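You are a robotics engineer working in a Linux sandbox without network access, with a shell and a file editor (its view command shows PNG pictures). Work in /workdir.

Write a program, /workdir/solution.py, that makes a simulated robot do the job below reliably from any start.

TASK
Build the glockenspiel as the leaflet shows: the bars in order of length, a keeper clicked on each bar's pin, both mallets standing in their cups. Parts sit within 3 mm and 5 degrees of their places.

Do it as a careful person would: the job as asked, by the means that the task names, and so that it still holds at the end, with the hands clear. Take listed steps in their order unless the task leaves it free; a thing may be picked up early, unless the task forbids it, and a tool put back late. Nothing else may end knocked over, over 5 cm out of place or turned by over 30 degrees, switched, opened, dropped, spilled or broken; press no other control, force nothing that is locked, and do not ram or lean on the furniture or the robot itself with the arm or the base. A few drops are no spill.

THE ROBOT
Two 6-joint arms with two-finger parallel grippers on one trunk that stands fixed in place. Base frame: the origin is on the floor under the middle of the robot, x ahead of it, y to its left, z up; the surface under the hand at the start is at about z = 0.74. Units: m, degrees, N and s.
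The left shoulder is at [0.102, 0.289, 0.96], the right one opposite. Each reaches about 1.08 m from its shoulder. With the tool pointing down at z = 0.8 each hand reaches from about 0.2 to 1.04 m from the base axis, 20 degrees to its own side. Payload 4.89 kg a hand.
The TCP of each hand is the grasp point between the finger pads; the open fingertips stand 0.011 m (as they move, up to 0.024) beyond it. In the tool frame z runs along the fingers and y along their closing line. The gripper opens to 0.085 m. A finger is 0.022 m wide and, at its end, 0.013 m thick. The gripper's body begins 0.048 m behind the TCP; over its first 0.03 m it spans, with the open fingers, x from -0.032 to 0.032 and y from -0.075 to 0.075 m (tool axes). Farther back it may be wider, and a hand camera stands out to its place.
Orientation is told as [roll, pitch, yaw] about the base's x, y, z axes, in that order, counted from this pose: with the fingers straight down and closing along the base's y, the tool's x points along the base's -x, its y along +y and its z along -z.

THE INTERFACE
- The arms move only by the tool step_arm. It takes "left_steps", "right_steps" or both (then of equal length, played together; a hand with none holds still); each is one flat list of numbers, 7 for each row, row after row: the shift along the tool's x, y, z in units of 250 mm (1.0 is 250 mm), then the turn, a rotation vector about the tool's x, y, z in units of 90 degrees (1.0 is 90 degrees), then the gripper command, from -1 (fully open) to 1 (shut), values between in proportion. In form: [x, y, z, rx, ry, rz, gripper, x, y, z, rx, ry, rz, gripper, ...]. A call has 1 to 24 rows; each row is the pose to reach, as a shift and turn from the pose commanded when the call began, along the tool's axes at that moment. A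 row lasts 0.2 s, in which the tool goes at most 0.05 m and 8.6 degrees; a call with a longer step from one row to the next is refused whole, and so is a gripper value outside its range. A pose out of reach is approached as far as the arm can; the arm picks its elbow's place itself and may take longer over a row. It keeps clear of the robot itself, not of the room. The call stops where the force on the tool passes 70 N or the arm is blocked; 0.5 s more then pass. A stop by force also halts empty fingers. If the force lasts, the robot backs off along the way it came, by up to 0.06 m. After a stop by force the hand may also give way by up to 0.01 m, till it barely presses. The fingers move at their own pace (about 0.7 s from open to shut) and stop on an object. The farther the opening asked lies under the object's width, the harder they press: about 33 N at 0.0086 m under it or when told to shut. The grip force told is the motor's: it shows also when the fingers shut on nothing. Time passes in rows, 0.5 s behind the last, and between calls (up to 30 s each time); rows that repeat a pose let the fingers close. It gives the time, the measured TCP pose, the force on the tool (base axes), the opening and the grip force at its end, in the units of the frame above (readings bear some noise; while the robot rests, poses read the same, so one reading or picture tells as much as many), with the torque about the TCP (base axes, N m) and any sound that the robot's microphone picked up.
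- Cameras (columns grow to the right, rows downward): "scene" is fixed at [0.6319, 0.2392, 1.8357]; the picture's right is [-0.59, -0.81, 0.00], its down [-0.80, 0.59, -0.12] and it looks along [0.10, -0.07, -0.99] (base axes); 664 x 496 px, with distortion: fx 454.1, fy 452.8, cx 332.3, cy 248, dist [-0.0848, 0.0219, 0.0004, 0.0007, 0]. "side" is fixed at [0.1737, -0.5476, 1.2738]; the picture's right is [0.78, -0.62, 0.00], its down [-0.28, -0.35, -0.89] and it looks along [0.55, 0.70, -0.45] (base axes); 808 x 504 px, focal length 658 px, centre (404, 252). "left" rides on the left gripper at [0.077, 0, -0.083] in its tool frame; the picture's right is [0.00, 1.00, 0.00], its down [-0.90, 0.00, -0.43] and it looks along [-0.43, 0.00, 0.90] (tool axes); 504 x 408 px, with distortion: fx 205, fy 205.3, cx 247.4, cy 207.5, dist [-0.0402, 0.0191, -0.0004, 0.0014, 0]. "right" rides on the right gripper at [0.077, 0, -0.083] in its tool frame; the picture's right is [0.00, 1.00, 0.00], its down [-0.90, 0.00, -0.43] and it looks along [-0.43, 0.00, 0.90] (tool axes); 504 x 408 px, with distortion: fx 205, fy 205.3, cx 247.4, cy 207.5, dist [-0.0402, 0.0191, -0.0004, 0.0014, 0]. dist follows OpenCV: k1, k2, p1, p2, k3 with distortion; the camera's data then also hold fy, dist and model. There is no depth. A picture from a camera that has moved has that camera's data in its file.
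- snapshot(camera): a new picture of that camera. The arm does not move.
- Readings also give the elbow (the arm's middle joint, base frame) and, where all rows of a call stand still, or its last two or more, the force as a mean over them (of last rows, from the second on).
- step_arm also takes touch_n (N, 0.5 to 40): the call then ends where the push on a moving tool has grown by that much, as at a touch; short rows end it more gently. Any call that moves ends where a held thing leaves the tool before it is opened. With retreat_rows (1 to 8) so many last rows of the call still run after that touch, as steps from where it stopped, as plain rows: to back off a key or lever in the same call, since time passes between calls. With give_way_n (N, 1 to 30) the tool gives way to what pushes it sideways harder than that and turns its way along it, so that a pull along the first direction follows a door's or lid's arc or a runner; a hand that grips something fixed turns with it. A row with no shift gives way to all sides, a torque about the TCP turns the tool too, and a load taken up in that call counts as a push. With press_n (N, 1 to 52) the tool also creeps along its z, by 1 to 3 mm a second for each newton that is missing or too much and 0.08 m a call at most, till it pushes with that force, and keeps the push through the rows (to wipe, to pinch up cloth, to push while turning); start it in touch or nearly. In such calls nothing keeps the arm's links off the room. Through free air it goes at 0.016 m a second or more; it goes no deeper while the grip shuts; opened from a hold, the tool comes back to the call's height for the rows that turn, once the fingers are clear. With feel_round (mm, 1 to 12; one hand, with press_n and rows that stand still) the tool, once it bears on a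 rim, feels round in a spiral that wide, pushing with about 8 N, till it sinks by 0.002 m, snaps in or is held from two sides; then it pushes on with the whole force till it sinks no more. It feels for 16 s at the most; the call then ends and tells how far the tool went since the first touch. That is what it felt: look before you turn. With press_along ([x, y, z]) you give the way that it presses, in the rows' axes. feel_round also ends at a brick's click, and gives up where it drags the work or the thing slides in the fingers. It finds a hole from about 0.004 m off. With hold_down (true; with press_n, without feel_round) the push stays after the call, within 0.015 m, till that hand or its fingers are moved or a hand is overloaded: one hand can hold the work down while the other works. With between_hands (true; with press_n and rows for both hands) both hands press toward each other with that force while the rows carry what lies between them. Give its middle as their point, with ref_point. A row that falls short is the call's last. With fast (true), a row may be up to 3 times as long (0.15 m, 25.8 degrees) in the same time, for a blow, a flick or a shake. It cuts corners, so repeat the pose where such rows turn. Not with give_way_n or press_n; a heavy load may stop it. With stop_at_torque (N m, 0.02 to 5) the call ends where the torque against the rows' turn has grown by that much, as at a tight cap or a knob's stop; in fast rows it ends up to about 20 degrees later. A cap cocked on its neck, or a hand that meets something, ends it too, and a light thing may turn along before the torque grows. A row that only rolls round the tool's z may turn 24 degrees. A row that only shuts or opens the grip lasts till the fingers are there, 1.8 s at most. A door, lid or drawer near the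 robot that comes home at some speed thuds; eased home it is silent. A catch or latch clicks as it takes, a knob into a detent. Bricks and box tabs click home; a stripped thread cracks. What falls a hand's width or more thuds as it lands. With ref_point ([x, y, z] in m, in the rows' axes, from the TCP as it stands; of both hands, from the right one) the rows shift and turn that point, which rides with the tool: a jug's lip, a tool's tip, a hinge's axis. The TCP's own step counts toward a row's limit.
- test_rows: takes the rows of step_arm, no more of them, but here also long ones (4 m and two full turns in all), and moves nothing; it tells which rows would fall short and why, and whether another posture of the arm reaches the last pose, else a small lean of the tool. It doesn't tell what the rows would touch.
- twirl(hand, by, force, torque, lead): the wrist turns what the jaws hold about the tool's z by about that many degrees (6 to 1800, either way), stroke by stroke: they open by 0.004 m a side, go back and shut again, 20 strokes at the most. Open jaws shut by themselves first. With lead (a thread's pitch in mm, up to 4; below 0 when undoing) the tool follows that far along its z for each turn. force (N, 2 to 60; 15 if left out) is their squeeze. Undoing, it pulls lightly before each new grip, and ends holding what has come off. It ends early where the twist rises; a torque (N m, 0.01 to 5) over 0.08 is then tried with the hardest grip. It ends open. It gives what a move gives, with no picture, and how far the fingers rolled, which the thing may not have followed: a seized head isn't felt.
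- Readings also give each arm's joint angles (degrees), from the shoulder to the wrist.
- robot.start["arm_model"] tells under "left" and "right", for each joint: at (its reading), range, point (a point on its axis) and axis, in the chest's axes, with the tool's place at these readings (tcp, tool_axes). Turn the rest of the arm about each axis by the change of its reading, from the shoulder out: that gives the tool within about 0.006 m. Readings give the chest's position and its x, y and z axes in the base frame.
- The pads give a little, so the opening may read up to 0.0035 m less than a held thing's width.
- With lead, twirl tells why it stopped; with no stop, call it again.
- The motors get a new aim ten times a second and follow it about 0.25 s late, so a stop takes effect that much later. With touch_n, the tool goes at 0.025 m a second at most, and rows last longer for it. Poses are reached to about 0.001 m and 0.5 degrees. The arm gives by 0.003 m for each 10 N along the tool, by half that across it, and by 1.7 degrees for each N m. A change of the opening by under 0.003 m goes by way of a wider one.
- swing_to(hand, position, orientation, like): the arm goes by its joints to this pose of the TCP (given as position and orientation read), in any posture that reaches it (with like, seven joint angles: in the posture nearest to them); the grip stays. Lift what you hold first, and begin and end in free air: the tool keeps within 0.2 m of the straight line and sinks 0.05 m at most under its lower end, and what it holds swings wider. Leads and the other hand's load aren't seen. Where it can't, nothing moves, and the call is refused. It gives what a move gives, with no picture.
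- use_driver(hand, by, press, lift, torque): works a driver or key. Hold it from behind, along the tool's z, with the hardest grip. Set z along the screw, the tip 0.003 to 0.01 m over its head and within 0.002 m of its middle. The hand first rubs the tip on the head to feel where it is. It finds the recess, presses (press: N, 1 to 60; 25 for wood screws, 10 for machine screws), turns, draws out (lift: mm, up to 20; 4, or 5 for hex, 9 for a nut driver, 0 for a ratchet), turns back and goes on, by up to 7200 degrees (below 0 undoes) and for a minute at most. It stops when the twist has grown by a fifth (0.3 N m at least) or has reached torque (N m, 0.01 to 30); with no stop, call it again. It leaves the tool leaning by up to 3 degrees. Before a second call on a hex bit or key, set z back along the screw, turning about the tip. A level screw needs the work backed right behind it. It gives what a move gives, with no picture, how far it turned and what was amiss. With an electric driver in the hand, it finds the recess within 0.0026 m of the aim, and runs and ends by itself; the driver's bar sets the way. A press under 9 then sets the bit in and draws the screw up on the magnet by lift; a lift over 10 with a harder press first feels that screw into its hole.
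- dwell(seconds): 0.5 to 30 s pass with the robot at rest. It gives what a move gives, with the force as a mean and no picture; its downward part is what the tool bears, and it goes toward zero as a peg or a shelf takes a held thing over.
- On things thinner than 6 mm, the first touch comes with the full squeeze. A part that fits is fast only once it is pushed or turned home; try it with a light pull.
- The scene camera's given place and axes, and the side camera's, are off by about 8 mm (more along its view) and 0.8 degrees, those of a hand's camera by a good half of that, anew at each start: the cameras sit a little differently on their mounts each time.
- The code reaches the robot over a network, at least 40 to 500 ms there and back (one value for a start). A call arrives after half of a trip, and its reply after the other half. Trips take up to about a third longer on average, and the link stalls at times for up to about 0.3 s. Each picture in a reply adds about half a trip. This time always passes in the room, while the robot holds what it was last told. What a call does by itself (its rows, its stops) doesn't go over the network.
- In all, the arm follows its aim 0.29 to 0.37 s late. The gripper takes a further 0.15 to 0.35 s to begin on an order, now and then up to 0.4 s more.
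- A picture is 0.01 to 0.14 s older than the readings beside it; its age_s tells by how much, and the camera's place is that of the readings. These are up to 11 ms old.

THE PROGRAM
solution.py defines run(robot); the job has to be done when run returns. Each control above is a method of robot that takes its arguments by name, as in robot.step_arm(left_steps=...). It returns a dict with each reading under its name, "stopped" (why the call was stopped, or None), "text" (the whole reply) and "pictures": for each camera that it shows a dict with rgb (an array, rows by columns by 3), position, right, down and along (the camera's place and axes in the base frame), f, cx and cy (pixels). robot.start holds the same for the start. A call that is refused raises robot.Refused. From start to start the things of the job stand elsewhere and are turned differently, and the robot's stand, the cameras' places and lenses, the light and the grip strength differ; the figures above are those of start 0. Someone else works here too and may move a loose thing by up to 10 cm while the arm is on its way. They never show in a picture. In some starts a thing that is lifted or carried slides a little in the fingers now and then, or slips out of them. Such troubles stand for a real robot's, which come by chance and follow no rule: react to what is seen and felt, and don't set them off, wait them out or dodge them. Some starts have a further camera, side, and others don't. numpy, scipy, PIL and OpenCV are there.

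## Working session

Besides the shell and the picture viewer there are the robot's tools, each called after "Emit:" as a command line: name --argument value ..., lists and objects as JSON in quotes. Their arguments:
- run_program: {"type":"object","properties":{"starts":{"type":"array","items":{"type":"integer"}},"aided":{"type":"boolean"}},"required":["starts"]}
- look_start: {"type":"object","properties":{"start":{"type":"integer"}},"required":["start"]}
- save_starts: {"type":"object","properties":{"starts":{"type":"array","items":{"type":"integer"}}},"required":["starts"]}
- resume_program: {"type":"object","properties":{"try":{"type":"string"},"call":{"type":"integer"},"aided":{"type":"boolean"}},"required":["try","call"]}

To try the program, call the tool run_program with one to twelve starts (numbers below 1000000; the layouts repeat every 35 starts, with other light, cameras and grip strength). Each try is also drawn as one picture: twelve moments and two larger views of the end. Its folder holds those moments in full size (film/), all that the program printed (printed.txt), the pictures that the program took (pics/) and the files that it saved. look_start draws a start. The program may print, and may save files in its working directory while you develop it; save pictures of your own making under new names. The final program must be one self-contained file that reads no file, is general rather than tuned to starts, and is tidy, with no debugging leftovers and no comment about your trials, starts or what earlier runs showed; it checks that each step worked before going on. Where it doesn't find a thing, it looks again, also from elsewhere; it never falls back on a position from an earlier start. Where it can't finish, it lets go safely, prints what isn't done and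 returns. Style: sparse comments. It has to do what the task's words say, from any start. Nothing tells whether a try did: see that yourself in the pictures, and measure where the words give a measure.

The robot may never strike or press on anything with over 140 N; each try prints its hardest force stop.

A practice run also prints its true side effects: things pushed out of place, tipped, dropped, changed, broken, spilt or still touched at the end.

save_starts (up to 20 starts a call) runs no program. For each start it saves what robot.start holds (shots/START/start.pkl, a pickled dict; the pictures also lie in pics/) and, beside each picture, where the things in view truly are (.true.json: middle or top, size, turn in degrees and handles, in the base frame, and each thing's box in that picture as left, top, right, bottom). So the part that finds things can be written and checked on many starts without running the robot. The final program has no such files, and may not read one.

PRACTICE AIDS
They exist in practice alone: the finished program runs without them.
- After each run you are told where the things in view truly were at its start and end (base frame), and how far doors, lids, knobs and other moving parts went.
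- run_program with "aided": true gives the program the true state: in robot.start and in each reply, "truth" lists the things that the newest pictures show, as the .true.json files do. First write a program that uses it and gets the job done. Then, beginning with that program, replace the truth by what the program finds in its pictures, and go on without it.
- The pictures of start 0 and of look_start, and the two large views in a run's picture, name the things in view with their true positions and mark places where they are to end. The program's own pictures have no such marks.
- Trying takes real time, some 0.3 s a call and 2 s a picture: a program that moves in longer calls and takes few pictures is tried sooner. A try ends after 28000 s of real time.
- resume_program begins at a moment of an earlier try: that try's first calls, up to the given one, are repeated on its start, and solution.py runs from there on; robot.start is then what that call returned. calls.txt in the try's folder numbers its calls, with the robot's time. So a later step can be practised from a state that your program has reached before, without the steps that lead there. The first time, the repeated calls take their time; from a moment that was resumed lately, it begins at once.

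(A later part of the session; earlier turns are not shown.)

```bash
cd /workdir && cat src/e_parts.py src/f_find.py
```

```text
# ---------------------------------------------------------------- the hand and the kit (sizes in mm)

CAMERA = np.array([77, 0, -83]) * MM  # in the tool's frame


def fingertip(width):
    """How far the fingertips stand beyond the TCP."""
    return 0.011 + np.sqrt(0.0575 ** 2 - (width / 2 - 0.0055) ** 2) - 0.0439


def finger_boxes(width, opening=0.0):
    """The room that the fingers take while they go from `opening` to `width`."""
    inner, outer, t = width / 2 / MM, max(width, opening) / 2 / MM, fingertip(width) / MM
    boxes = [Box([-20, -42, -103], [20, 42, -48])]
    for s in (1, -1):
        boxes += [Box([-11, s * inner, t - 38], [11, s * (outer + 13), t]),
                  Box([-14, s * inner, t - 58], [14, s * (outer + 31), t - 40]),
                  Box([-18, s * min(inner, 20), -70], [18, s * (outer + 14), t - 40]),
                  Box([-17, s * 58, -92], [17, s * 77, -32])]
    return boxes


def hand_boxes(width, opening=0.0):
    return finger_boxes(width, opening) + [Box([-39, -39, -200], [39, 39, -100]), Box([-58, -19, -122], [-37, 19, -78]),
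                                           Box([58, -19, -118], [102, 19, -68]), Box([-55, -55, -300], [55, 55, -200])]


TABLE_Z, MAT_Z = 0.740, 0.752
NOTES = ["red", "orange", "yellow", "green", "teal", "blue", "purple", "white"]
BAR_LENGTH = 170 * 2 ** (-np.array([0, 2, 4, 5, 7, 9, 11, 12]) / 24)
BAR_HOLE = np.linspace(46.9, 33.2, 8)
PITCH = 33.06
PINS = {"red": (3.5 - np.arange(8)) * PITCH, "green": (4 - np.arange(9)) * PITCH}
PIN_TOP, BAR_TOP, KEEPER_SEAT = {"red": 29, "green": 21}, 19.5, 28.0  # above the rails' undersides
RAIL_SEATS = [flat(40.05 * MM, 0, 30 * MM, 90 - 3.41), flat(-40.05 * MM, 0, 30 * MM, 90 + 3.41)]
CUPS = np.array([[30, -181, 36], [-30, -181, 36]]) * MM


class Part:
    """A thing's outline, colours and bulk, and where it was last seen."""

    def __init__(self, name, shape, pattern, bulk, height, turns=(0,), middle=(0, 0, 0)):
        self.name, self.shape, self.pattern, self.bulk = name, shape, pattern, shape.solids + bulk
        self.height, self.turns, self.middle = height, turns, np.array(middle) * MM
        self.colour = pattern and pattern.groups[0][0]
        self.looks = [(pattern, Pose())]  # each pattern, with the part's pose in its frame
        self.pose, self.fitted, self.astray = None, False, False

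    def boxes(self, pose=None):
        pose = pose or self.pose
        return [box.placed(pose) for box in self.bulk] if pose else []

    def edges(self):
        return self.shape

    def score(self, pose, views):
        return max(pattern.score(pose @ place.inv(), views) for pattern, place in self.looks)

    def turned(self, pose, degrees, axis=UP):
        return pose @ Pose(self.middle, about(axis, degrees)) @ Pose(-self.middle)

    def slid(self, pose):
        """Poses that look much alike: little tells where a rail lies along its length, or which edge is the basket's rim."""
        way = AHEAD if self.name.endswith("rail") else 1.5 * LEFT if self.name == "basket" else None
        return [pose] if way is None else [pose @ Pose(way * slide * MM) for slide in range(-16, 17, 4)]


class Stick(Part):
    """A part that is long in x. `rough` is its outline however it lies; `section` is its width and height in the middle."""

    def __init__(self, *arguments, rough, middle, section, length):
        super().__init__(*arguments, middle=middle)
        self.rough, self.section, self.length = rough, section, length * MM

    def edges(self):
        return self.shape if self.pose.tilt < 30 else self.rough

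    def roll(self):
        return float(np.degrees(np.arctan2(self.pose.R[2, 1], self.pose.R[2, 2])))

    def rolled(self, pose, degrees):
        return self.turned(pose, degrees, AHEAD)


def barrel(*rings):
    """Points on circles, given as place along x and radius."""
    t = np.linspace(0, 2 * np.pi, 40, endpoint=False)
    return np.vstack([np.c_[np.full(len(t), x), r * np.cos(t), r * np.sin(t)] for x, r in rings])


def rim(z, corner, *sizes):
    shape = Shape()
    for (x, y), s in itertools.product(sizes, (1, -1)):
        shape.line([s * x, corner - y, z], [s * x, y - corner, z], [s, 0, 0])
        shape.line([corner - x, s * y, z], [x - corner, s * y, z], [0, s, 0])
    return shape


def make_mat():
    pattern = Pattern(("grey", 1, border(-168, 168, -368, 368, 0, 6, 10)),
                      ("grey", -1, border(-187, 187, -387, 387, -6, 6, 10)))
    return Part("mat", rim(0, 4, (175, 375)), pattern, [Box([-175, -375, -12], [175, 375, 0])], MAT_Z)


def make_basket():
    pattern = Pattern(("pale", 1, border(-220, 220, -140, 140, 58, 10, 5)),
                      ("pale", -1, border(-234, 234, -154, 154, 59, 10, 5)))
    bulk = [Box([-228, -145.5, 0], [228, 145.5, 61]), Box([-190, -110, 0], [190, 110, 75])]
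    return Part("basket", rim(60, 35, (222, 142), (225, 145)), pattern, bulk, TABLE_Z)


def make_leaflet():
    """A tent card; the origin is the middle of its front foot."""
    face = Pose(R=about([0, 1, 0], 24.5))
    shape = Shape().line([0, -210, 0], [0, 210, 0], [-1, 0, 0])
    for s in (1, -1):
        shape.line([0, s * 210, 0], face([0, s * 210, 120]), [0, s, 0])
    edge = lambda side, foot: face(np.vstack([grid([0], np.linspace(-195, 195, 10), foot)]
                                             + [grid([0], [-side, side], z) for z in (15, 40, 70, 100)]))
    outside = np.vstack([grid([-9], np.linspace(-195, 195, 10), 0), edge(222, 0)[10:]])
    bulk = [Box([0, -211, 0], [60, 211, 300], face), Box([50, -211, 0], [250, 211, 100])]
    return Part("leaflet", shape, Pattern(("pale", 1, edge(202, 10)), ("pale", -1, outside)), bulk, TABLE_Z)


def make_frame():
    shape, bulk = Shape().block(-66, 66, -200, -162, 0, 8, "xXy"), [Box([-60, -140, 0], [60, 140, 5])]
    for s in (1, -1):
        shape.block(-65.9, 65.9, *sorted([s * 134.4, s * 161.8]), 0, 29.7)
        shape.block(*sorted([s * 58.2, s * 65.9]), -134, 134, 0, 26.4, "xX")
        shape.ring(s * 30, -181, 36, 12, 20).ring(s * 30, -181, 36, 8)
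        shape.solids.append(Box([s * 30 - 9, -190, 0], [s * 30 + 9, -172, 35.5]))
        bulk.append(Box([s * 30 - 11, -192, 0], [s * 30 + 11, -170, 36]))
        bulk += [Box([s * 144, -3, 0], [s * 150, 3, 10], seat) for seat in RAIL_SEATS]
    inside = np.vstack([grid([-60, 60], np.linspace(-150, 154, 8), 26), grid([-15, 15], [-150, 154], 30),
                        grid([-58, 0, 58], [-192], 8)])
    outside = np.vstack([grid([-76, 76], np.linspace(-180, 150, 8), 12), grid([-40, 0, 40], [-210, 174], 12)])
    return Part("frame", shape, Pattern(("brown", 1, inside), ("brown", -1, outside)), bulk, MAT_Z, (0, 180), (0, -19, 0))


def make_rail(colour):
    shape = Shape().block(-157.9, 157.9, -7.9, 7.9, 0, 11.7).block(-137.3, 137.3, -5.8, 5.8, 13, 13.01)
    shape.ring(147.3, 0, 11.7, 3.6).ring(-147.3, 0, 11.7, 3.6)
    rough = Shape(blurred=True).cuboid(shape.solids[0]).block(-137.3, 137.3, -5.8, 5.8, 13, 13.01)
    bulk, top = [], PIN_TOP[colour]
    for x in PINS[colour]:
        for outline in (shape, rough):
            outline.rod([x, 0, 15], [x, 0, top - 4], 2, top // 8)
        bulk.append(Box([x - 2, -2, 12], [x + 2, 2, top]))
    along = np.linspace(-132, 132, 12)
    pattern = Pattern((colour, 1, grid(along, [-2.5, 2.5], 13)), (colour, -0.7, grid(along[::2], [-11, 11], 13)),
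                      (colour, -0.3, grid([-150, -142, 142, 150], [0], 13)), rolls=True)
    return Stick(colour + " rail", shape, pattern, bulk, MAT_Z,
                 rough=rough, middle=(0, 0, 6.3), section=(16, 12.6), length=316)


def make_bar(i):
    """The origin is in the middle of the lettered face, the hole toward +x."""
    half = BAR_LENGTH[i] / 2
    shape = Shape().block(0.15 - half, half - 0.15, -12.95, 12.95, -6, 0).ring(BAR_HOLE[i], 0, 0, 2.85)
    pattern = Pattern((NOTES[i], 1, grid(np.linspace(5 - half, half - 5, 7), [-9, 9], 0)),
                      (NOTES[i], -1, border(-half - 6, half + 6, -18, 18, 0, 5, 2)), rolls=True)
    on_edge = Pattern((NOTES[i], 1, grid(np.linspace(5 - half, half - 5, 9), [0], 0)),
                      (NOTES[i], -0.6, grid(np.linspace(-half, half, 5), [-14, 14], 0)),
                      (NOTES[i], -0.4, grid([-half - 7, half + 7], [0], 0)))
    bar = Stick(NOTES[i] + " bar", shape, pattern, [], MAT_Z + 15 * MM, (0, 180),
                rough=Shape(blurred=True).cuboid(shape.solids[0]), middle=(0, 0, -3), section=(26, 6), length=2 * half)
    bar.looks.append((on_edge, Pose(-13 * MM * UP, about(AHEAD, 90)) @ Pose(-bar.middle)))
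    return bar


def make_mallet():
    """The origin is the end of the handle, +x toward the ball."""
    shape = Shape().hull(barrel((0, 4.2), (2, 5.9), (59.5, 5.9), (61.5, 4.2)), 56)
    shape.rod([88, 0, 0], [145, 0, 0], 3.4, 8).ball([190.6, 0, 0], 10.7, (1, 0, 0), 140)
    pattern = Pattern(("black", 0.6, grid(np.linspace(5, 57, 6), [-2.5, 2.5], 0)),
                      ("black", -0.6, border(-9, 72, -12, 12, 0, 4, 1)),
                      ("straw", 0.4, grid([186, 195], [-4, 4], 0)), ("straw", -0.4, border(174, 207, -17, 17, 0, 1, 1)))
    bulk = [Box([0, -6, -6], [62, 6, 6]), Box([62, -3.5, -3.5], [180, 3.5, 3.5]), Box([180, -10, -10], [202, 10, 10])]
    return Stick("mallet", shape, pattern, bulk, MAT_Z + 15.5 * MM,
                 rough=shape, middle=(105, 0, 0), section=(7, 7), length=210)


class Keeper(Part):
    """The origin is its middle; its closed end leans from +z toward +x by `tilt`."""
    POINTS = barrel((-6, 6.5), (4.4, 6.5), (6, 5))

    def __init__(self, tilt, pose):
        self.tries, self.urgent = 0, False
        self.rest(tilt, pose)

    def rest(self, tilt, pose):
        body = Pose(R=about([0, 1, 0], tilt - 90))
        self.tilt, self.axis, self.points = tilt, body.R[:, 0], body(self.POINTS) * MM
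        bulk = [Box([-6, -5.6, -5.6], [6, 5.6, 5.6], body)]
        super().__init__("keeper", Shape(dark=True).hull(self.points / MM, 32), None, bulk, -self.points[:, 2].min())
        self.pose = pose


# ---------------------------------------------------------------- finding things

def shown(shape, pose, view):
    """The share of a shape's outline that lies in the picture."""
    return view.shows(view.project(pose(shape.outline(pose.inv()(view.pose.p))[:, :3]))).mean()


def calibrate(views, landmarks):
    """Sets the views' mount so that parts lying on the mat look right in all of them; False if that fails."""
    shapes, poses, pairs = [], [], []
    for part, rough in landmarks:
        starts = [(v, part.pattern.climb([rough] * 4, [v], LYING, 8)[0][1])
                  for v in views if shown(part.shape, rough, v) > 0.6]
        options = [[(v, Fit(part.shape, part.turned(pose, turn), [v], freedom(8, 8, 12, 1, 1, 4))) for v, pose in starts]
                   for turn in part.turns]
        fits = [(v, f) for v, f in max(options, key=lambda o: sum(f.share for _, f in o)) if f.share > 0.65]
        if fits:
            pairs += [(len(poses), Match(v, part.shape, f.pose, 1.5)) for v, f in fits]
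            shapes.append(part.shape)
            poses.append(flat(*fits[0][1].pose.p[:2], part.height, fits[0][1].pose.yaw))
    if not pairs:
        return False
    mount, spread = views[0].mount, np.r_[freedom(10, 10, 10, 1, 1, 1), np.tile(LYING, len(poses))]

    def errors(x):
        camera, moved = mount.nudged(x), [pose.nudged(step) for pose, step in zip(poses, x[6:].reshape(-1, 6))]
        return np.concatenate([m.errors(moved[k], camera) for k, m in pairs])

    for scale, reach in ((8, 0), (2, 0), (0.7, 0), (1.5, 5), (0.8, 3), (0.4, 2), (0.3, 1.5)):
        if reach:
            pairs = [(k, Match(v, shapes[k], pose, reach)) for k, pose in enumerate(poses) for v in views
                     if shown(shapes[k], pose, v) > 0.3]
        weights = np.concatenate([m.weight for _, m in pairs])
        x, doubt = robust_solve(errors, weights, spread, scale)
        misfit = np.median(np.abs(errors(x))[weights > 0.3])
        mount, poses = mount.nudged(x), [pose.nudged(step) for pose, step in zip(poses, x[6:].reshape(-1, 6))]
        for view in views:
            view.mount = mount
    calibrate.info = (len(pairs), misfit, doubt[:6], list(zip(shapes, poses)))
    return misfit < 0.4 and doubt[:3].max() < 0.7 * MM


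def best_views(shape, pose, views, count=3):
    worth = [shown(shape, pose, v) / dist(v.pose.p, pose.p) ** 2 for v in views]
    return [views[i] for i in np.argsort(worth)[::-1][:count] if worth[i] > 0]


def contrast(spots, view):
    """The brightness of keeper-sized spots against that round them."""
    w = unit(view.pose.p - spots.mean(0))
    u, t = unit(np.cross(w, [0.6, 0.8, 0.01])), np.linspace(0, 2 * np.pi, 12, endpoint=False)[:, None]
    circle = u * np.cos(t) + np.cross(w, u) * np.sin(t)
    inner, outer = (view.colours(view.project(spots[:, None] + r * MM * circle)).max(-1) + 2 for r in (5, 11))
    return inner.mean(1) / outer.mean(1)


def hole_doubt(middle, axis, views, hiding):
    """How much a dark hole, or none, in the end that shows speaks against the closed end being toward `axis`."""
    u, t = unit(np.cross(axis, [0.6, 0.8, 0.01])), np.linspace(0, 2 * np.pi, 10, endpoint=False)[:, None]
    circle, total = u * np.cos(t) + np.cross(axis, u) * np.sin(t), 0.0
    for view in views:
        facing = axis @ unit(view.pose.p - middle)
        end = middle + np.sign(facing) * 5.5 * MM * axis
        if abs(facing) > 0.5 and not any(box.hides(view.pose.p, end[None])[0] for box in hiding):
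            hole, face = (view.colours(view.project(end + r * MM * circle)).mean(1) + 3 for r in (1.2, 4.2))
            wrong = np.sign(facing) * (0.88 - hole.mean() / np.median(face))
            total += np.clip(2 * wrong, 0, 0.2) * min(1.0, (abs(facing) - 0.5) / 0.25)
    return total / len(views)


def lettering(bar, pose, views, hiding):
    """The share of the letter's place that stands out from the bar's colour; nan if no picture shows it."""
    x = 15 - bar.length / MM / 2
    steps = np.linspace(-5.5, 5.5, 9)
    points, shares = pose(np.vstack([grid(x + steps, steps, 0), grid(x + steps, [-9.5, 9.5], 0)]) * MM), []
    for view in views:
        pixels = view.project(points)
        if (unit(view.pose.p - points[40]) @ pose.R[:, 2] > 0.3 and view.shows(pixels).all()
                and not any(box.hides(view.pose.p, points).any() for box in hiding)):
            colours = view.colours(pixels)
            ground = np.median(colours[81:], axis=0)
            shares.append((np.abs(colours[:81] - ground).max(1) > 0.16 * ground.max() + 8).mean())
    return np.median(shares) if shares else np.nan


TABLE = Box([0.45, -0.6, 0], [1.15, 0.75, TABLE_Z], scale=1)


class Room:
    """What is known to stand on the table."""

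    def __init__(self):
        self.mat, self.basket, self.leaflet, self.frame = make_mat(), make_basket(), make_leaflet(), make_frame()
        self.rails = [make_rail("red"), make_rail("green")]
        self.bars = [make_bar(i) for i in range(8)]
        self.mallets = [make_mallet(), make_mallet()]
        self.keepers, self.racks, self.shadows, self.keep_out = [], [], [], []

    def things(self):
        return [self.mat, self.basket, self.leaflet, self.frame, *self.rails, *self.bars, *self.mallets, *self.keepers]

    def boxes(self, *without):
        return [box for thing in self.things() if thing not in without for box in thing.boxes()] + self.racks

    def solids(self, *without):
        """All but the mat and the table; whatever unknown stands beside the mat counts as a low block."""
        mat = self.mat.pose or flat(0, 0, 0)
        unknown = [Box([-250, -900, -12], [400, -425, 45], mat), Box([-250, 400, -12], [400, 900, 60], mat)]
        return Solids(self.boxes(self.mat, *without) + self.keep_out + unknown[:1 if self.basket.pose else 2])

    def ground(self):
        return Solids(self.mat.boxes() + [TABLE])

    def near(self, point, radius, *without):
        """The boxes that come within `radius` of a point."""
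        boxes = self.boxes(*without)
        return [box for box in boxes if box.distance(point) < radius]

    def surface(self, point, height=MAT_Z + 0.052):
        """The point of the highest thing under a place."""
        top = np.r_[point[:2], height]
        depths = [box.entry(top, -UP[None])[0] for box in self.boxes(self.leaflet, *self.keepers)]
        return top - UP * np.clip(min(depths), 0, top[2] - TABLE_Z)

    def note_racks(self):
        bars = [bar.pose for bar in self.bars if bar.pose and abs(bar.pose.p[2] - bar.height) < 2 * MM]
        for pose in bars:
            reach = 57 if any(dist(pose([0, 0.057, 0]), other.p) < 0.01 for other in bars) else 21
            self.racks += [Box([s * 31, -21, -15], [s * 49, reach, -6], pose) for s in (1, -1)]
        for mallet in self.mallets:
            if mallet.pose and abs(mallet.pose.p[2] - mallet.height) < 2 * MM:
                self.racks += [Box([x - 5, -8, -15], [x + 5, 8, 2], mallet.pose) for x in (75, 162)]

    def hiding(self, part, *without):
        return self.near(part.pose.p, 0.25, part, self.mat, *without)

    def refit(self, part, views, spread=LYING, hiding=(), finely=False):
        """Corrects a part's pose; False if the pictures show that it is not there."""
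        starts, searches = ([part.pose], [NARROW]) if finely else (part.slid(part.pose), [NARROW, WIDE])
        fit = best_fit(part.edges(), starts, views, spread, self.hiding(part) + list(hiding), searches)
        if fit.share > 0.5:
            part.pose = fit.pose
        part.fit = fit
        return fit.share > 0.5 or fit.count < 10

    def recheck(self, part, view):
        """Corrects a lying part's pose from one picture; False if the part has gone."""
        if not isinstance(part, Keeper):
            return self.refit(part, [view])
        return self.refit(part, [view], freedom(3, 3), self.mat.boxes()) or (self.blackness(part.pose.p, [view]) < 0.6).all()

    def rests(self, part, pose):
        """Whether a part in that pose would touch something without sinking into it."""
        things = Solids(self.boxes(part) + [TABLE])
        return part.fitted or -7 * MM < Solids(part.shape.solids or part.bulk).gap(pose, things) < 11 * MM

    def choose(self, part, options, views, loose=False):
        """Takes the rough pose that the edges and colours bear out best; False if there is none."""
        shape, turns, spread = (part.rough, [0], LOOSE) if loose else (part.shape, part.turns, LYING)
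        best = (0.7 if part is self.basket else 0.95 if loose else 1.1, None)
        for score, rough in options:
            if score < 0.3 or best[0] > 1.6:
                continue
            good = best_views(shape, rough, views, 4)
            for turn, reaches in itertools.product(turns, [NARROW, (8, 5, *NARROW)]):
                fit = best_fit(shape, part.slid(part.turned(rough, turn)), good, spread, searches=[reaches])
                value = fit.share + (part.score if loose else part.pattern.score)(fit.pose, good)
                if value > best[0] and fit.share > 0.35 and (not loose or self.rests(part, fit.pose)):
                    best = (value, fit.pose)
        part.pose, part.value = best[1], best[0]
        return part.pose is not None

    def locate(self, part, views, region=TABLE, loose=False):
        """Searches the pictures for a part, lying as it came or (loose) anyhow."""
        alike = [t for t in self.things() if t.pose and t is not part and t.colour == part.colour]
        taken = [box for thing in [*alike, self.basket, self.leaflet] for box in thing.boxes()]
        options = part.pattern.search(views, region, part.height, taken)
        for pattern, place in part.looks if loose else ():
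            options += [(score, pose @ place) for score, pose in pattern.search(views, region, None, taken)]
        options = [o for o in options if all(not same(o[1], t.pose, 0.012, 180) for t in alike if t.name == part.name)]
        return self.choose(part, options, views, loose)

    def settle(self, part, views):
        """Finds from close pictures just how a loose part lies; False if it is not there."""
        hiding, start = self.hiding(part), part.pose
        rolls = (0, 20, -20, 45, -45, 90) if part in self.bars else (0, 30, -30) if part in self.rails else (0,)
        start = best_fit(part.rough, part.slid(start), views, LOOSE, hiding, [NARROW]).pose
        fits = [best_fit(part.rough, [part.rolled(start, roll)], views, LOOSE, hiding) for roll in rolls]
        fit = max(fits, key=lambda f: f.closeness + 0.3 * part.pattern.score(f.pose, views) * (part in self.rails))
        part.fit = fit
        if fit.share < 0.45 or fit.share + max(part.score(part.rolled(fit.pose, roll), views) for roll in (0, 180)) < 0.9:
            return False
        part.pose = fit.pose
        if part in self.mallets or (part in self.bars and part.pose.tilt > 90):
            part.pose = part.rolled(part.pose, -part.roll() if part in self.mallets else 180)
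        if part.pose.tilt < 30:
            starts = [part.turned(part.pose, turn) for turn in part.turns]
            part.pose = best_fit(part.shape, starts, views, LOOSE / 3, hiding, [NARROW]).pose
        if part in self.bars:
            options = [part.rolled(part.turned(part.pose, turn), roll) for turn in (0, 180) for roll in (0, 180)]
            marks = [lettering(part, pose, views, hiding) for pose in options]
            part.marks = marks
            part.pose = options[np.nanargmax(marks)] if np.nanmax([*marks, 0]) > 0.08 else options[1]
        if part not in self.mallets and abs(part.pose.R[2, 0]) < 0.02 and abs(wrap(part.roll(), 90)) < 5:
            level = about(UP, part.pose.yaw) @ about(AHEAD, 90 * round(part.roll() / 90))
            part.pose = Pose(part.pose(part.middle), level) @ Pose(-part.middle)
        under = Solids(part.boxes()).lowest(Pose())
        for floor in (TABLE_Z, MAT_Z, MAT_Z + 9 * MM):
            part.pose = part.pose.raised((floor - under) * (abs(floor - under) < 1.8 * MM))
        return True

    def locate_mat(self, views):
        kit = np.vstack([box.corners() for part in [self.frame, *self.bars] for box in part.boxes()])
        guess = flat(*(kit.min(0) + kit.max(0))[:2] / 2, MAT_Z)
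        return self.choose(self.mat, self.mat.pattern.around(views, guess, 0.06, 0.12, 6), views)

    def locate_beside(self, thing, views):
        """The basket stands to the left of the mat and the leaflet behind it."""
        x, y, *spread = (0.05, 0.55, 0.08, 0.06, 8) if thing is self.basket else (0.25, 0, 0.06, 0.25, 14)
        guess = (self.mat.pose @ flat(x, y, 0)).at_height(TABLE_Z)
        return self.choose(thing, thing.pattern.around(views, guess, *spread), views)

    def dark_spots(self, view):
        """Where a picture shows black patches of a keeper's size."""
        bright = cv2.GaussianBlur((view.rgb / view.grey).max(2), (0, 0), 0.7)
        pixels, areas = [], []
        for level in (0.14, 0.19, 0.25, 0.32, 0.41, 0.52, 0.65):
            _, labels, stats, middles = cv2.connectedComponentsWithStats(np.uint8(bright < level))
            for k, (x, y, w, h, area) in enumerate(stats):
                if k and 14 < area < 2500 and area > 0.45 * w * h and max(w, h) < 2.8 * min(w, h) and min(x, y) > 5:
                    window = np.s_[y - 5:y + h + 5, x - 5:x + w + 5]
                    away = cv2.distanceTransform(np.uint8(labels[window] != k), cv2.DIST_L2, 3)
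                    around = np.median(bright[window][(away > 2.5) & (away < 5)])
                    if np.median(bright[window][away == 0]) < 0.58 * around and 0.45 < level / around < 0.8:
                        pixels.append(middles[k])
                        areas.append(area)
        if not pixels:
            return []
        pixels, eye = np.array(pixels), view.pose.p
        rays = view.rays(pixels)
        depth = (TABLE_Z - eye[2]) / np.minimum(rays[:, 2], -1e-3)
        ruled_out = ~view.shows(pixels) | (rays[:, 2] > -0.45)
        for thing in self.things():
            for box in [] if thing in self.keepers else thing.boxes():
                entry = box.entry(eye, rays)
                depth = np.minimum(depth, entry)
                if thing in (self.basket, self.leaflet, *self.mallets):
                    ruled_out |= np.isfinite(entry)
        depth += 6 * MM / np.minimum(rays[:, 2], -0.1)
        du, dv = (view.rays(pixels + step) - rays for step in np.eye(2))
        size = areas * np.linalg.norm(np.cross(du, dv), axis=1) * (depth / MM) ** 2
        spots = eye + rays * depth[:, None]
        local = self.mat.pose.inv()(spots)
        inside = (np.abs(local[:, 1]) < 0.42) & (local[:, 0] ** 2 < 0.4 ** 2) & (spots[:, 0] > self.mat.pose.p[0] - 0.21)
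        return list(spots[inside & ~ruled_out & (size > 90) & (size < 420)])

    def blackness(self, spot, views):
        """For each picture with a free sight of a spot: its brightness and tint against the brightness round it."""
        boxes, result = [box for box in self.near(spot, 0.15, *self.keepers) if box.distance(spot) > 3 * MM], []
        t = np.linspace(0, 2 * np.pi, 12, endpoint=False)[:, None]
        for view in views:
            w = unit(view.pose.p - spot)
            u = unit(np.cross(w, [0.6, 0.8, 0.01]))
            circle = u * np.cos(t) + np.cross(w, u) * np.sin(t)
            pixels = view.project(spot + np.vstack([4 * MM * circle, 12 * MM * circle]))
            if view.shows(pixels[:12]).all() and w[2] > 0.5 and not any(b.hides(view.pose.p, spot[None])[0] for b in boxes):
                colours = view.colours(pixels) / view.grey
                own = np.median(colours[:12], axis=0)
                result.append((own.max() + 2 * max(0.0, np.ptp(own) - 0.03)) / np.median(colours[12:].max(1)))
        return np.array(result)

    def spot_keepers(self, views, anywhere=False):
        """Forgets loose keepers that these pictures show to be gone, and adds new ones."""
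        def plausible(spot, otherwise):
            dark = self.blackness(spot, views) < 0.66
            return dark.mean() >= 0.5 if len(dark) else otherwise
        self.keepers = [k for k in self.keepers if k.fitted or plausible(k.pose.p, True)]
        found = [(dist(spot, view.pose.p) / unit(view.pose.p - spot)[2] ** 2, spot, unit(view.pose.p - spot))
                 for view in views for spot in self.dark_spots(view)]
        shady = self.boxes(self.mat, self.basket, self.leaflet, *self.keepers)
        for _, spot, way in sorted(found, key=lambda f: f[0]):
            known = any(dist(k.pose.p, spot) < 0.03 and dist(np.cross(k.pose.p - spot, way)) < 9 * MM for k in self.keepers)
            shade = not anywhere and any(box.covers(spot, 4 * MM) for box in shady)
            shade |= any(dist(np.cross(dark - spot, way)) < 9 * MM for dark in [*self.frame.pose(CUPS), *self.shadows])
            if not known and not shade and plausible(spot, False):
                self.keepers.append(Keeper(0, Pose(spot)))

    def examine(self, keeper, views):
        """Finds from close pictures where and how a keeper lies; False if it is not there."""
        steps = np.arange(-4, 5) * 2 * MM
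        spots = keeper.pose.p + np.array(list(itertools.product(steps, steps, 1.5 * steps)))
        spots = spots[spots[:, 2] > TABLE_Z + 3 * MM]
        shade = sum(np.log(contrast(spots, view)) for view in views) / len(views)
        middle = spots[(shade + 10 * np.linalg.norm(spots - keeper.pose.p, axis=1)).argmin()]
        hiding, options = self.near(middle, 0.1, keeper), []
        for tilt, yaw in [(0, 0), (180, 0), *itertools.product((45, 90, 135), range(0, 360, 45))]:
            trial = Keeper(tilt, None)
            fit = Fit(trial.shape, flat(*middle, yaw), views, freedom(3, 3, 3, rz=20 * (tilt % 180 > 0)), (4, 2.5, 1.5), hiding)
            doubt = hole_doubt(fit.pose.p, fit.pose.R @ trial.axis, views, hiding)
            options.append((fit.closeness - doubt - 0.08 * (tilt % 90 > 0), tilt, fit))
        keeper.options = sorted(options, key=lambda o: -o[0])
        _, tilt, fit = keeper.options[0]
        if fit.share + fit.closeness < 1.13 or shade.min() > -0.35 or min(self.blackness(fit.pose.p, views), default=0) > 0.7:
            return False
        keeper.rest(tilt, fit.pose)
        for floor, slack in ((self.surface(fit.pose.p, fit.pose.p[2])[2], 5.5), (TABLE_Z, 2.5), (MAT_Z, 2.5)):
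            if abs(fit.pose.p[2] - floor - keeper.height) < slack * MM and (tilt % 90 == 0 or slack < 5):
                keeper.pose = Fit(keeper.shape, fit.pose.at_height(floor + keeper.height), views, freedom(2, 2), NARROW, hiding).pose
        return True
```

```bash
cd /workdir && cat src/g_hand.py src/h_plan.py
```

```text
# ---------------------------------------------------------------- a hand with its camera

class Body(Solids):
    """A hand's boxes and its wrist, which stands out toward the shoulder and hangs low when the tool leans that way."""

    def __init__(self, arm, boxes):
        super().__init__(boxes)
        self.shoulder, self.side = arm.kin.points[0], arm.side
        self.housings = Solids([Box([-175, -42, -42], [45, 42, 42]), Box([-145, 0, -45], [-55, 190 * arm.side, 45])])

    def wrist(self, pose):
        centre = pose([0, 0, -0.24])
        out = (centre - self.shoulder)[:2]
        across = about(UP, bearing(out) + self.side * np.degrees(0.135 / dist(out))) @ LEFT
        along = unit(np.cross(pose.R[:, 2], across))
        return Pose(centre, np.c_[along, across, np.cross(along, across)])

    def gap(self, pose, other, far=0.04):
        return min(super().gap(pose, other, far), self.housings.gap(self.wrist(pose), other, far))

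    def lowest(self, pose):
        return min(super().lowest(pose), self.housings.lowest(self.wrist(pose)))


class Hand(Arm):
    """An arm that keeps clear of what the room holds, and knows what it carries."""

    def __init__(self, robot, name, room):
        self.load, self.hold, self.held_width, self.plan = None, None, 0.0, None
        super().__init__(robot, name)
        self.room, self.other = room, None
        self.mount, self.grey = Pose(), (150, 150, 150)
        self.home = Pose([0.43, 0.5 * self.side, 1.03], tool_axes())

    def look(self):
        picture = self.robot.snapshot(camera=self.name)["pictures"][self.name]
        return View(picture, self.mount, self.grey, self.pose, finger_boxes(self.width))

    def calibrate(self, views, landmarks):
        """Finds how the camera sits, and how far the told tool position is from the camera's world."""
        good = calibrate(views, landmarks)
        self.mount = views[0].mount
        shift = np.mean([view.given.p - view.tool(CAMERA) for view in views], axis=0)
        self.bias, self.pose, self.aim = self.bias + shift, self.pose.shifted(shift), self.aim.shifted(shift)
        for view in views:
            view.tool = view.tool.shifted(shift)
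            view.adjust(self.mount, self.grey)
        return good

    def body(self):
        load = self.load.boxes(self.hold) if self.load else []
        return Body(self, hand_boxes(self.width if load else min(self.width, self.opening), self.opening) + load)

    def route(self, goal):
        """Stops on a clear way to a pose. A load stays low, so that a fall does little harm."""
        body, things, step = self.body(), self.room.solids(), 8 * MM
        floor, margin = (MAT_Z + 0.016, 0.011) if self.load else (MAT_Z + 0.066, 0.02)
        for end in (self.aim, goal):
            margin = np.clip(0.9 * max(body.gap(end.raised(h), things) for h in (0, 0.03, 0.06)), 3 * MM, margin)
        best = (np.inf, None)
        for margin, back in itertools.product((margin, max(margin / 2, 3 * MM)), (0, 0.07, 0.16)):
            if best[1] and not back:
                break
            vias = [end.shifted(-back * AHEAD) for end in (self.aim, goal) if back]
            if best[0] < max(self.aim.p[2], goal.p[2], 0.85) + 0.05 or not all(self.reaches(via, 4) for via in vias):
                continue
            rows = [self.aim, *self.path([*vias, goal], 0.075, 20, ease=False)]
            own = np.array([row.p[2] for row in rows])
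            z = np.ceil((own + floor - [body.lowest(row) for row in rows]) / step) * step
            for i, row in enumerate(rows):
                while body.gap(row.at_height(z[i]), things) < margin:
                    z[i] += step
            i = np.arange(len(z))
            z = (z - 3 * step * np.maximum(np.abs(i[:, None] - i) - 1, 0)).max(1)
            z = np.maximum(z, own * (not self.load or i % i[-1] == 0))
            z = np.minimum(np.maximum.accumulate(z), np.maximum.accumulate(z[::-1])[::-1])
            rows = [row.at_height(height) for row, height in zip(rows, z)]
            bends = np.abs(np.diff([row.p for row in rows], 2, axis=0)).max(1, initial=0) > 0.7 * MM
            stops = [*itertools.compress(rows, [z[0] > own[0], *bends, z[-1] > own[-1]]), goal]
            cost = z.max() + 0.3 * back
            if (cost < best[0] and all(body.gap(row, things) > 0.8 * margin for row in rows[1:-1])
                    and all(self.reaches(stop, 4) for stop in stops)):
                best = (cost, stops)
        if not best[1]:
            raise Trouble(f"there is no clear way for the {self.name} hand")
        return best[1]

    def travel(self, goal):
        self.other.park()
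        near = dist(goal.p[:2], self.aim.p[:2]) < 5 * MM and goal.turn_to(self.aim) < 4
        if not self.move(*([goal] if near else self.route(goal)), speed=0.13 if self.load else 0.22):
            raise Trouble(f"the {self.name} hand was stopped on its way")

    def park(self):
        if dist(self.aim.p, self.home.p) > 0.02:
            self.move(*self.route(self.home), speed=0.22)

    def viewpoint(self, target, distance, yaw, pitch, used):
        """A pose near the one asked for, with as free a sight of the target as can be had, unlike those used."""
        body, things, options = self.body(), self.room.solids(), []
        outward = np.cross(unit((target - self.kin.points[0]) * [1, 1, 0]), UP)
        walls = [box for box in self.room.near(target, distance) if box.distance(target) > 4 * MM]
        points = target + np.vstack([barrel((0, 8))[::5, [1, 2, 0]], -3 * UP]) * MM
        points = points[[all(box.distance(point) > 0 for box in walls) for point in points]]
        ways = itertools.product((0, 20, -20, 45, -45, 80, -80), (0, 12, 24, 36), (0, 20, -20), (1, 1.25, 1.6))
        for turn, lean, raised, farther in ways:
            R = about(outward, lean) @ tool_axes(yaw + turn, pitch + raised)
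            sight = R @ unit([-0.3, 0, 0.95])
            if sight[2] < -0.6:
                alike = sum(max(0.0, 25 - angle(sight, pose.R @ [-0.3, 0, 0.95])) for pose in used)
                cost = abs(turn) + 1.5 * lean + abs(raised) + 90 * farther + 3 * alike
                options.append((cost, target - sight * distance * farther, R))
        eyes = np.repeat([eye for _, eye, _ in options], len(points), axis=0)
        hidden = np.zeros(len(eyes), bool)
        for box in walls:
            hidden |= box.hides(eyes, np.tile(points, (len(options), 1)))
        costs = [cost for cost, _, _ in options] + 55 * hidden.reshape(len(options), -1).sum(1)
        for _, eye, R in (options[i] for i in np.argsort(costs)):
            pose = Pose(eye - R @ CAMERA, R)
            if (body.gap(pose, things) > 0.012 and body.lowest(pose) > MAT_Z + 0.016
                    and self.reaches(pose) and self.reaches(pose.at_height(max(0.86, pose.p[2])))):
                return pose
        return None

    def watch(self, target, distance, *angles):
        """Pictures of a place, from each (yaw, pitch) that can be had."""
        poses, views = [], []
        for yaw, pitch in angles:
            poses += filter(None, [self.viewpoint(np.array(target), distance, yaw, pitch, poses)])
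        while poses:
            poses.sort(key=self.aim.turn_to)
            self.travel(poses.pop(0))
            views.append(self.look())
        return views

    def steady(self, goal, within=0.7 * MM):
        """Goes to a pose close by, and again if the tool comes to rest beside it."""
        for _ in range(3):
            if not self.move(goal, speed=0.025, touch_n=5) or dist(self.pose.p[:2], goal.p[:2]) < within:
                break
            self.aim = self.aim.shifted(0.3 * (self.pose.p - self.aim.p))

    def lower(self, goal, force=5.0, speed=0.012):
        """Goes down till it is there or touches; gives the height that is left."""
        self.move(goal, speed=speed, touch_n=force)
        return self.pose.p[2] - goal.p[2]

    def down(self):
        return list(map(float, -self.aim.R[2]))

    def feel(self, force, radius):
        """Feels for a hole straight below and pushes in."""
        self.play([self.aim] * 2, press_n=force, feel_round=radius, press_along=self.down())

    def take(self, part, grip):
        """Shuts the fingers, which centre the part between them."""
        self.grip(0.0)
        if abs(self.width - grip.width) > grip.tolerance:
            self.release(grip.opening, grip.axial)
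            raise Trouble(f"the fingers missed the {part.name}")
        off = self.pose.inv() @ part.pose @ grip.tool
        self.hold = Pose(off.p * [1, 0, 1], rot(rotvec(off.R) * [0, 1, 0])) @ grip.tool.inv()
        self.load, self.held_width, part.pose = part, self.width, None

    def note(self, reply):
        super().note(reply)
        if self.load and ("left the tool" in (self.stopped or "") or self.width < self.held_width - 5 * MM):
            part, self.load = self.load, None
            part.pose, part.astray, self.aim = self.pose @ self.hold, True, self.pose
            self.opening = self.held_width + 6 * MM
            raise Trouble(f"the {part.name} slipped out")

    def release(self, opening, axial=False):
        if self.load:
            self.load.pose, self.load = self.pose @ self.hold, None
        self.grip(opening)
        self.move(withdrawn(self.aim, 0.025, axial), speed=0.08)


# ---------------------------------------------------------------- choosing grips

class Grip:
    """The tool's pose in a part's frame, with a point of the part `depth` behind the fingertips."""

    def __init__(self, cost, point, R, width, opening, depth, slide=0.0, tolerance=3.2, rolls=((0, 0),), axial=False):
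        self.cost, self.width, self.opening, self.tolerance = cost, width * MM, opening * MM, tolerance * MM
        self.tool = Pose(np.array(point) * MM - R @ [slide * MM, 0, fingertip(self.width) - depth * MM], R)
        self.rolls = rolls  # cost and roll of each way to lay the part down again
        self.axial = axial  # the hand comes along its fingers, not from above

    def corners(self):
        return self.tool([[x * 11 * MM, 0, fingertip(self.width)] for x in (1, -1)])


def depth_for(R, reach, slide=0.0):
    """The depth at which the lowest corner of the fingertips is `reach` under the point."""
    return (reach - 11 * abs(R[2, 0]) - slide * R[2, 0]) / -R[2, 2]


def rail_grips():
    for yaw, pitch, along, opening in itertools.product((0, 180), (10, 0, -15, 25), (45, 20, 0, -25, 70), (26, 21)):
        R = tool_axes(yaw, pitch)
        cost = abs(pitch - 10) / 3 + abs(along - 45) / 4 + (26 - opening)
        yield Grip(cost, [along * np.sign(R[0, 0]), 0, 8], R, 16, opening, depth_for(R, 5.8))


def bar_grips():
    ways = itertools.product((0, 180), (0, -12, -22, 12), (0, -15, 15, -30, 30), (36, 31), (7.3, 4.8))
    for yaw, pitch, along, opening, reach in ways:
        R = tool_axes(yaw, pitch)
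        cost = yaw / 40 + abs(pitch) / 3 + abs(along) / 4 + (36 - opening) + (7.3 - reach)
        yield Grip(cost, [along, 0, 0], R, 26, opening, depth_for(R, reach))


def mallet_grips():
    for pitch, along, opening, reach in itertools.product((45, 52, 38, 60), (45, 50), (26, 19), (12.5, 4.8)):
        R = tool_axes(0, pitch)
        cost = abs(pitch - 47) / 3 + (along - 45) + (26 - opening) + (12.5 - reach)
        yield Grip(cost, [along + (12.5 - reach) / 2, 0, 0], R, 12, opening, depth_for(R, reach))


def ball_grips():
    """Grips from above for a mallet that stands."""
    for yaw in (0, 30, -30):
        yield Grip(abs(yaw) / 10, [190.6, 0, 0], about(LEFT, 90) @ tool_axes(yaw), 21.4, 34, 7)


def loose_grips(part):
    """Grips for a stick that lies anyhow, good enough to lay it on the mat."""
    bar, rail = part.name.endswith("bar"), part.name.endswith("rail")
    end = part.length / MM / 2 - 12
    places = [0, 16.5, 33, *([66, 99, 130, end] if rail else [end] if bar else [])]
    shorts = [(1.3, 0), (2.8, 12)] if bar or rail else [(-2, 0), (-0.5, 5), (1, 12)]  # fingers ride up a round shaft
    for face in (0, 90, 180, -90):
        lean = wrap(-part.roll() - face)
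        width, height = part.section[::-1] if face % 180 else part.section
        if abs(lean) > 58:
            continue
        for skew in {0, round(np.clip(lean, -12, 12) / 4) * 4, round(np.clip(lean, -24, 24) / 4) * 4}:
            c, s, held = np.cos(np.radians(skew)), abs(np.sin(np.radians(skew))), min(height, 12)
            side = about(AHEAD, face + skew)
            point = part.middle / MM + about(AHEAD, face) @ UP * (height - held) / 2
            tip = np.sign(face) * 25 if bar and face % 180 else 0
            rolls = [(35 * (face == 180) + 35 * (rail and face != 0), tip - face - skew)]
            ways = itertools.product((0, 180), (0, 15, -15, 30), np.union1d(places, np.negative(places)), (10, 5), shorts)
            for yaw, pitch, along, spare, (short, risk) in ways:
                R = tool_axes(yaw, pitch)
                tilt = angle(part.pose.R @ side @ R[:, 2], -UP)
                cost = tilt / 3 + abs(skew) / 3 + abs(along) / 5 + (10 - spare) + 4 * (face % 180 > 0) + risk
                yield Grip(cost, point + along * AHEAD, side @ R, width, width * c + held * s + spare,
                           depth_for(R, (held * c + width * s) / 2 - short), tolerance=3.2 + skew ** 2 / 150, rolls=rolls)


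def pin_grips(rail):
    """Grips by a pin: to set a rail up that lies on its side, or to lift one that has no room beside it."""
    roll, top = rail.roll(), PIN_TOP[rail.colour]
    side = np.sign(roll)
    for x, pitch in itertools.product(PINS[rail.colour][3:-3], (12, 0)):
        cost = abs(x) / 4 + (12 - pitch) / 4
        if 60 < abs(roll) < 125:
            R = about(AHEAD, -90 * side) @ tool_axes(90 * side, -pitch)
            rolls = [(abs(end - 55) / 4, side * (90 - pitch - end)) for end in (55, 61, 48)]
            yield Grip(cost, [x, 0, 25.5], R, 4, 12, depth_for(tool_axes(0, pitch), 5.5), rolls=rolls)
        for yaw in (90, -90, 0, 180) if abs(roll) < 30 and not pitch else ():
            yield Grip(18 + cost, [x, 0, top], tool_axes(yaw), 4, 11, top - 14.5)


def flip_grips(bar):
    """Slanting grips for a bar that lies on its face."""
    for yaw, pitch, spare in itertools.product((0, 180), (45, 38, 52, -32), (10, 5)):
        R = tool_axes(yaw, pitch)
        along = np.sign(R[0, 2]) * (45 - bar.length / MM / 2)
        yield Grip(abs(abs(pitch) - 45) / 4 + (10 - spare), [along, 0, -6], about(AHEAD, 180) @ R, 26, 26 + spare,
                   depth_for(R, 4.8), rolls=None)


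def flip_way(bar, grip):
    """The bar's far end stands on the mat, just past upright, and the bar pivots down between the pads."""
    pinch = max(grip.corners(), key=lambda corner: corner[2]) * [1, 0, 0] + bar.middle
    lever = bar.length / 2 - np.sign(grip.tool.R[0, 2]) * pinch[0]
    pitch, way = np.degrees(np.arcsin(-grip.tool.R[2, 0])), []
    for k in np.linspace(1, 0, 7):
        R = about(LEFT, 15 + k * (90 - abs(pitch))) @ tool_axes(180 * (pitch > 0))
        point = about(LEFT, -75 * k) @ AHEAD * lever - AHEAD * (bar.length / 2 + 0.02 * k)
        pose = Pose(point - R @ grip.tool.inv()(pinch), R)
        way.append(pose.raised(max(0.0, 3 * MM - Solids(hand_boxes(grip.width)).lowest(pose))))
    return way


def stick_ways(part, grip):
    """Ways to lay a stick on the mat, as costs and tool poses."""
    if grip.rolls is None:
        yield 0, flip_way(part, grip)
    for cost, roll in grip.rolls or ():
        pose = Pose(R=about(AHEAD, roll)) @ Pose(-part.middle)
        tool = pose.raised(-Solids(part.bulk).lowest(pose)) @ grip.tool
        fall = max(0.0, 1.25 * MM - Solids(hand_boxes(grip.width + 0.012)[1::4]).lowest(tool))
        if fall < 8 * MM:
            yield cost + fall / MM, [tool.raised(fall)]


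def keeper_grips(keeper, square):
    """Grips from all round; `square` is the yaw of the edges between which the fingers may have to fit."""
    upright = keeper.tilt % 180 == 0
    ways = itertools.product(range(0, 360, 15), (0, 10, -10, 20, -20, 30, -30, 45, -40), (0, 4, -4, 7, -7), (24, 19))
    for yaw, pitch, slide, opening in ways:
        yaw += square - keeper.pose.yaw
        R = tool_axes(yaw, pitch)
        depth = depth_for(R, keeper.height / MM - 2.2, slide)
        askew = 0 if upright else abs(wrap(yaw, 90))
        if depth > (-0.5 if upright else 0.8) and (opening > 19 or askew < 8):
            cost = abs(pitch) / 6 + abs(slide) / 1.5 + 2 * max(0, 2.5 - depth) + askew ** 2 / 60 + (24 - opening)
            cost += abs(wrap(keeper.pose.yaw + yaw)) / 90
            for axial in (False, True)[:1 + (abs(pitch) >= 20)]:
                yield Grip(cost + 8 * axial, [0, 0, 0], R, 13, opening, depth, slide, axial=axial)


def tight_grips(keeper, square, count=0):
    """Grips good enough to get a keeper out of a narrow place: square to the edges round it, or `count` random ones."""
    leans = [(0, pitch) for pitch in (0, 7, -7, 12, -12, -17, -22)] + [(lean, 0) for lean in (5, -5, 10, -10)]
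    ways = [(yaw, *lean, slide) for yaw in range(0, 360, 90) for lean in leans for slide in np.arange(-10.5, 10.6, 1.5)]
    if count:
        ways = np.random.default_rng(keeper.tries).uniform([0, -7, -35, -10], [360, 7, 35, 10], (count, 4))
    for yaw, lean, pitch, slide in ways:
        yaw += square - keeper.pose.yaw
        R = tool_axes(yaw, pitch) @ about(AHEAD, lean)
        askew = 0 if keeper.tilt % 180 == 0 else abs(wrap(yaw, 90))
        opening = 17.5 + askew / 10
        depth = depth_for(R, keeper.height / MM - 1.6 - (opening / 2 + 13) * abs(R[2, 1]), slide)
        cost = 15 + abs(lean) + abs(pitch) / 6 + slide ** 2 / 12 + askew / 8 + abs(wrap(keeper.pose.yaw + yaw)) / 90
        if depth > -0.5:
            yield Grip(cost, [0, 0, 0], R, 13, opening, depth, slide, tolerance=3.2 + askew / 20)


def keeper_ways(keeper, grip):
    """Ways to set a keeper down, the cheaper the fewer moves it takes from there."""
    for pitch in (0, 20, -20, 35, -38, 45, 54, 61):
        turn = tool_axes(0, pitch) @ grip.tool.R.T
        tilt, under = angle(turn @ keeper.axis, UP), -(keeper.points @ turn[2]).min()
        fall = max(0.5 * MM, 1.6 * MM - (grip.corners() @ turn[2]).min() - under)
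        moves = max(0, tilt - 12) / 50 if tilt < 30 else 1.3 if 60 < tilt < 122 else 2.4
        if fall < 6 * MM:
            yield 25 * moves + 1.5 * fall / MM + abs(pitch) / 20, [Pose(UP * (under + fall), turn) @ grip.tool]


class Plan:
    def __init__(self, hand, grip, site, way, spread):
        self.hand, self.grip, self.site, self.way, self.opening = hand, grip, site, way, grip.width + spread


class Planner:
    """Finds the cheapest hand, grip and goal that keep the hand clear and within reach."""

    def __init__(self, room, hands):
        self.room, self.hands = room, hands
        self.failed = []  # tool poses at which a grip went wrong

    def penalty(self, hand, body, pose, things, axial=False):
        if body.gap(pose, self.room.ground()) < 0.9 * MM or body.lowest(pose) < TABLE_Z:
            return np.inf
        gap = np.inf
        for height in (0, 0.012, 0.03, 0.06):
            gap = min(gap, body.gap(withdrawn(pose, min(height, 0.03), axial).raised(max(0.0, height - 0.03)), things))
            if gap < 0.2 * MM:
                return np.inf
        q, over = hand.kin.solve(pose, 14), withdrawn(pose, 0.03, axial)
        if q is None or not hand.reaches(over) or not hand.reaches(over.at_height(max(0.86, over.p[2] + 0.01))):
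            return np.inf
        failures = sum(same(pose.nudged([0, 0, 0, 0, 0, turn]), other, 0.012, 28) for other in self.failed for turn in (0, np.pi))
        return 1.5 * max(0.0, 4 - gap / MM) ** 2 + max(0.0, 30 - q[2]) / 4 + 15 * failures

    def plan(self, part, grips, sites, ways=None, spread=6 * MM, limit=200.0, ignore=None):
        """Sites come with their costs; `ways` gives the costs and tool poses there for a grip."""
        things = self.room.solids(part, ignore)
        holders = [hand for hand in self.hands if hand.load is part]
        busy = max(self.hands, key=lambda hand: dist(hand.aim.p, hand.home.p))
        sites, best, known = sorted(sites, key=lambda s: s[0]), (limit, None), {}

        def penalty(hand, pose, width, opening, axial=False):
            key = (hand.name, opening, axial, *pose.p.round(4), *pose.R.round(2).ravel())
            if key not in known:
                known[key] = self.penalty(hand, Body(hand, hand_boxes(width, opening)), pose, things, axial)
            return known[key]

        for grip in sorted(grips, key=lambda grip: grip.cost) if sites else ():
            for hand in holders or self.hands:
                cost = grip.cost + 4 * (hand is not busy)
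                if not holders and cost + sites[0][0] < best[0]:
                    cost += penalty(hand, part.pose @ grip.tool, grip.width, grip.opening, grip.axial)
                if cost + sites[0][0] >= best[0]:
                    continue
                for (effort, way), (extra, site) in itertools.product(ways(part, grip) if ways else [(0, [grip.tool])], sites):
                    total = cost + effort + extra
                    for pose in way:
                        if total < best[0]:
                            total += penalty(hand, site @ pose, grip.width, grip.width + spread) / len(way)
                    if total < best[0]:
                        best = (total, Plan(hand, grip, site, [site @ pose for pose in way], spread))
        self.cost = best[0]
        return best[1]

    def free_sites(self, part, near):
        """Clear places on the mat, close to a point and to where both hands reach."""
        room, half = self.room, getattr(part, "length", 0.0) / 2
        spots = grid(np.arange(-144, 145, 18), np.arange(-330, 331, 30), 0) * MM
        yaws = np.array([0, 45, -45, 90, -90, 135, -135, 180])
        ways = np.c_[np.cos(np.radians(yaws)), np.sin(np.radians(yaws)), 0 * yaws]
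        lines = spots[:, None, None] + ways[:, None] * np.linspace(-half, half, 11 if half else 1)[:, None]
        points = room.mat.pose(lines)
        clear = np.min([box.distance(points) for box in room.boxes(part, room.mat)], axis=(0, 3))
        clear = np.minimum(clear, ([0.19, 0.39] - np.abs(lines[..., :2])).min((2, 3)))
        spots = room.mat.pose(spots)
        far = 25 * np.linalg.norm(spots[:, :2] - [0.8, 0.12], axis=1) + 8 * np.linalg.norm(spots[:, :2] - near[:2], axis=1)
        cost, chosen = far[:, None] + 150 * np.maximum(0.055 - clear, 0) + np.abs(yaws) / 60, []
        for i, k in zip(*np.unravel_index(np.argsort(cost, axis=None), cost.shape)):
            if clear[i, k] > 0.019 and sum(k == m for _, m in chosen) < 4 and all(
                    k != m or dist(spots[i], spots[j]) > 0.05 for j, m in chosen):
                chosen.append((i, k))
        return [(cost[i, k], flat(*spots[i], yaws[k] + room.mat.pose.yaw)) for i, k in chosen]

    def shove(self, part):
        """A hand and the two ends of a push, with shut fingers, that moves a stick along its length."""
        things, load = self.room.solids(part), Solids(part.boxes())
        middle, best = part.pose(part.middle), (np.inf, None)
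        for hand, sign, yaw, length in itertools.product(self.hands, (1, -1), (0, 180), (0.11, 0.075, 0.04)):
            way = sign * unit(part.pose.R[:, 0] * [1, 1, 0])
            end = middle - sign * part.pose.R[:, 0] * part.length / 2
            start = Pose(end - 0.018 * way + UP * (fingertip(0.0) - 1.3 * MM), tool_axes(bearing(way) + yaw))
            stop = start.shifted(way * (length + 7 * MM))
            gaps = [load.gap(Pose(way * length * k), things) for k in (0, 0.25, 0.5, 0.75, 1)]
            if min(gaps) > min(gaps[0], 0) - MM and self.room.mat.boxes()[0].covers(middle + way * length, -0.02):
                body = Body(hand, hand_boxes(0.0))
                cost = sum(self.penalty(hand, body, pose, things) for pose in (start, stop)) - 400 * length
                best = min(best, (cost, (hand, start, stop)), key=lambda b: b[0])
        return best[1]

    def drag(self, keeper):
        """A hand and the two ends of a stroke that draws a keeper into the open under the shut fingertips."""
        things, spot, best = self.room.solids(keeper), keeper.pose.p, (np.inf, None)
        walls = [box for box in self.room.near(spot, 0.1, keeper) if box.distance(spot) < box.distance(spot - 4 * MM * UP) + MM]
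        touches = [*itertools.product((90, -90, 0), [0], grid(*[(0, 3, -3, 6, -6, 8, -8)] * 2, 0) * MM), (0, -25, np.zeros(3))]
        for turn in range(0, 360, 45):
            way = 0.03 * about(UP, turn + self.room.mat.pose.yaw) @ AHEAD
            clear = [min([0.04, *(box.distance(spot + k * way) for box in walls)]) for k in (0, 0.3, 0.6, 1)]
            for hand, (yaw, pitch, offset) in itertools.product(self.hands, touches) if min(clear) >= clear[0] else ():
                cost, R = 1000 * (dist(offset) - clear[-1]) - pitch / 2, tool_axes(yaw + self.room.mat.pose.yaw, pitch)
                start = Pose(spot + offset + UP * keeper.height - R @ [11 * MM * (pitch < 0), 0, fingertip(0.0)], R)
                for pose in (start, start.shifted(way)):
                    if cost < best[0]:
                        cost += self.penalty(hand, Body(hand, hand_boxes(0.0)), pose, things)
                best = min(best, (cost, (hand, start, start.shifted(way))), key=lambda b: b[0])
        return best[1]
```

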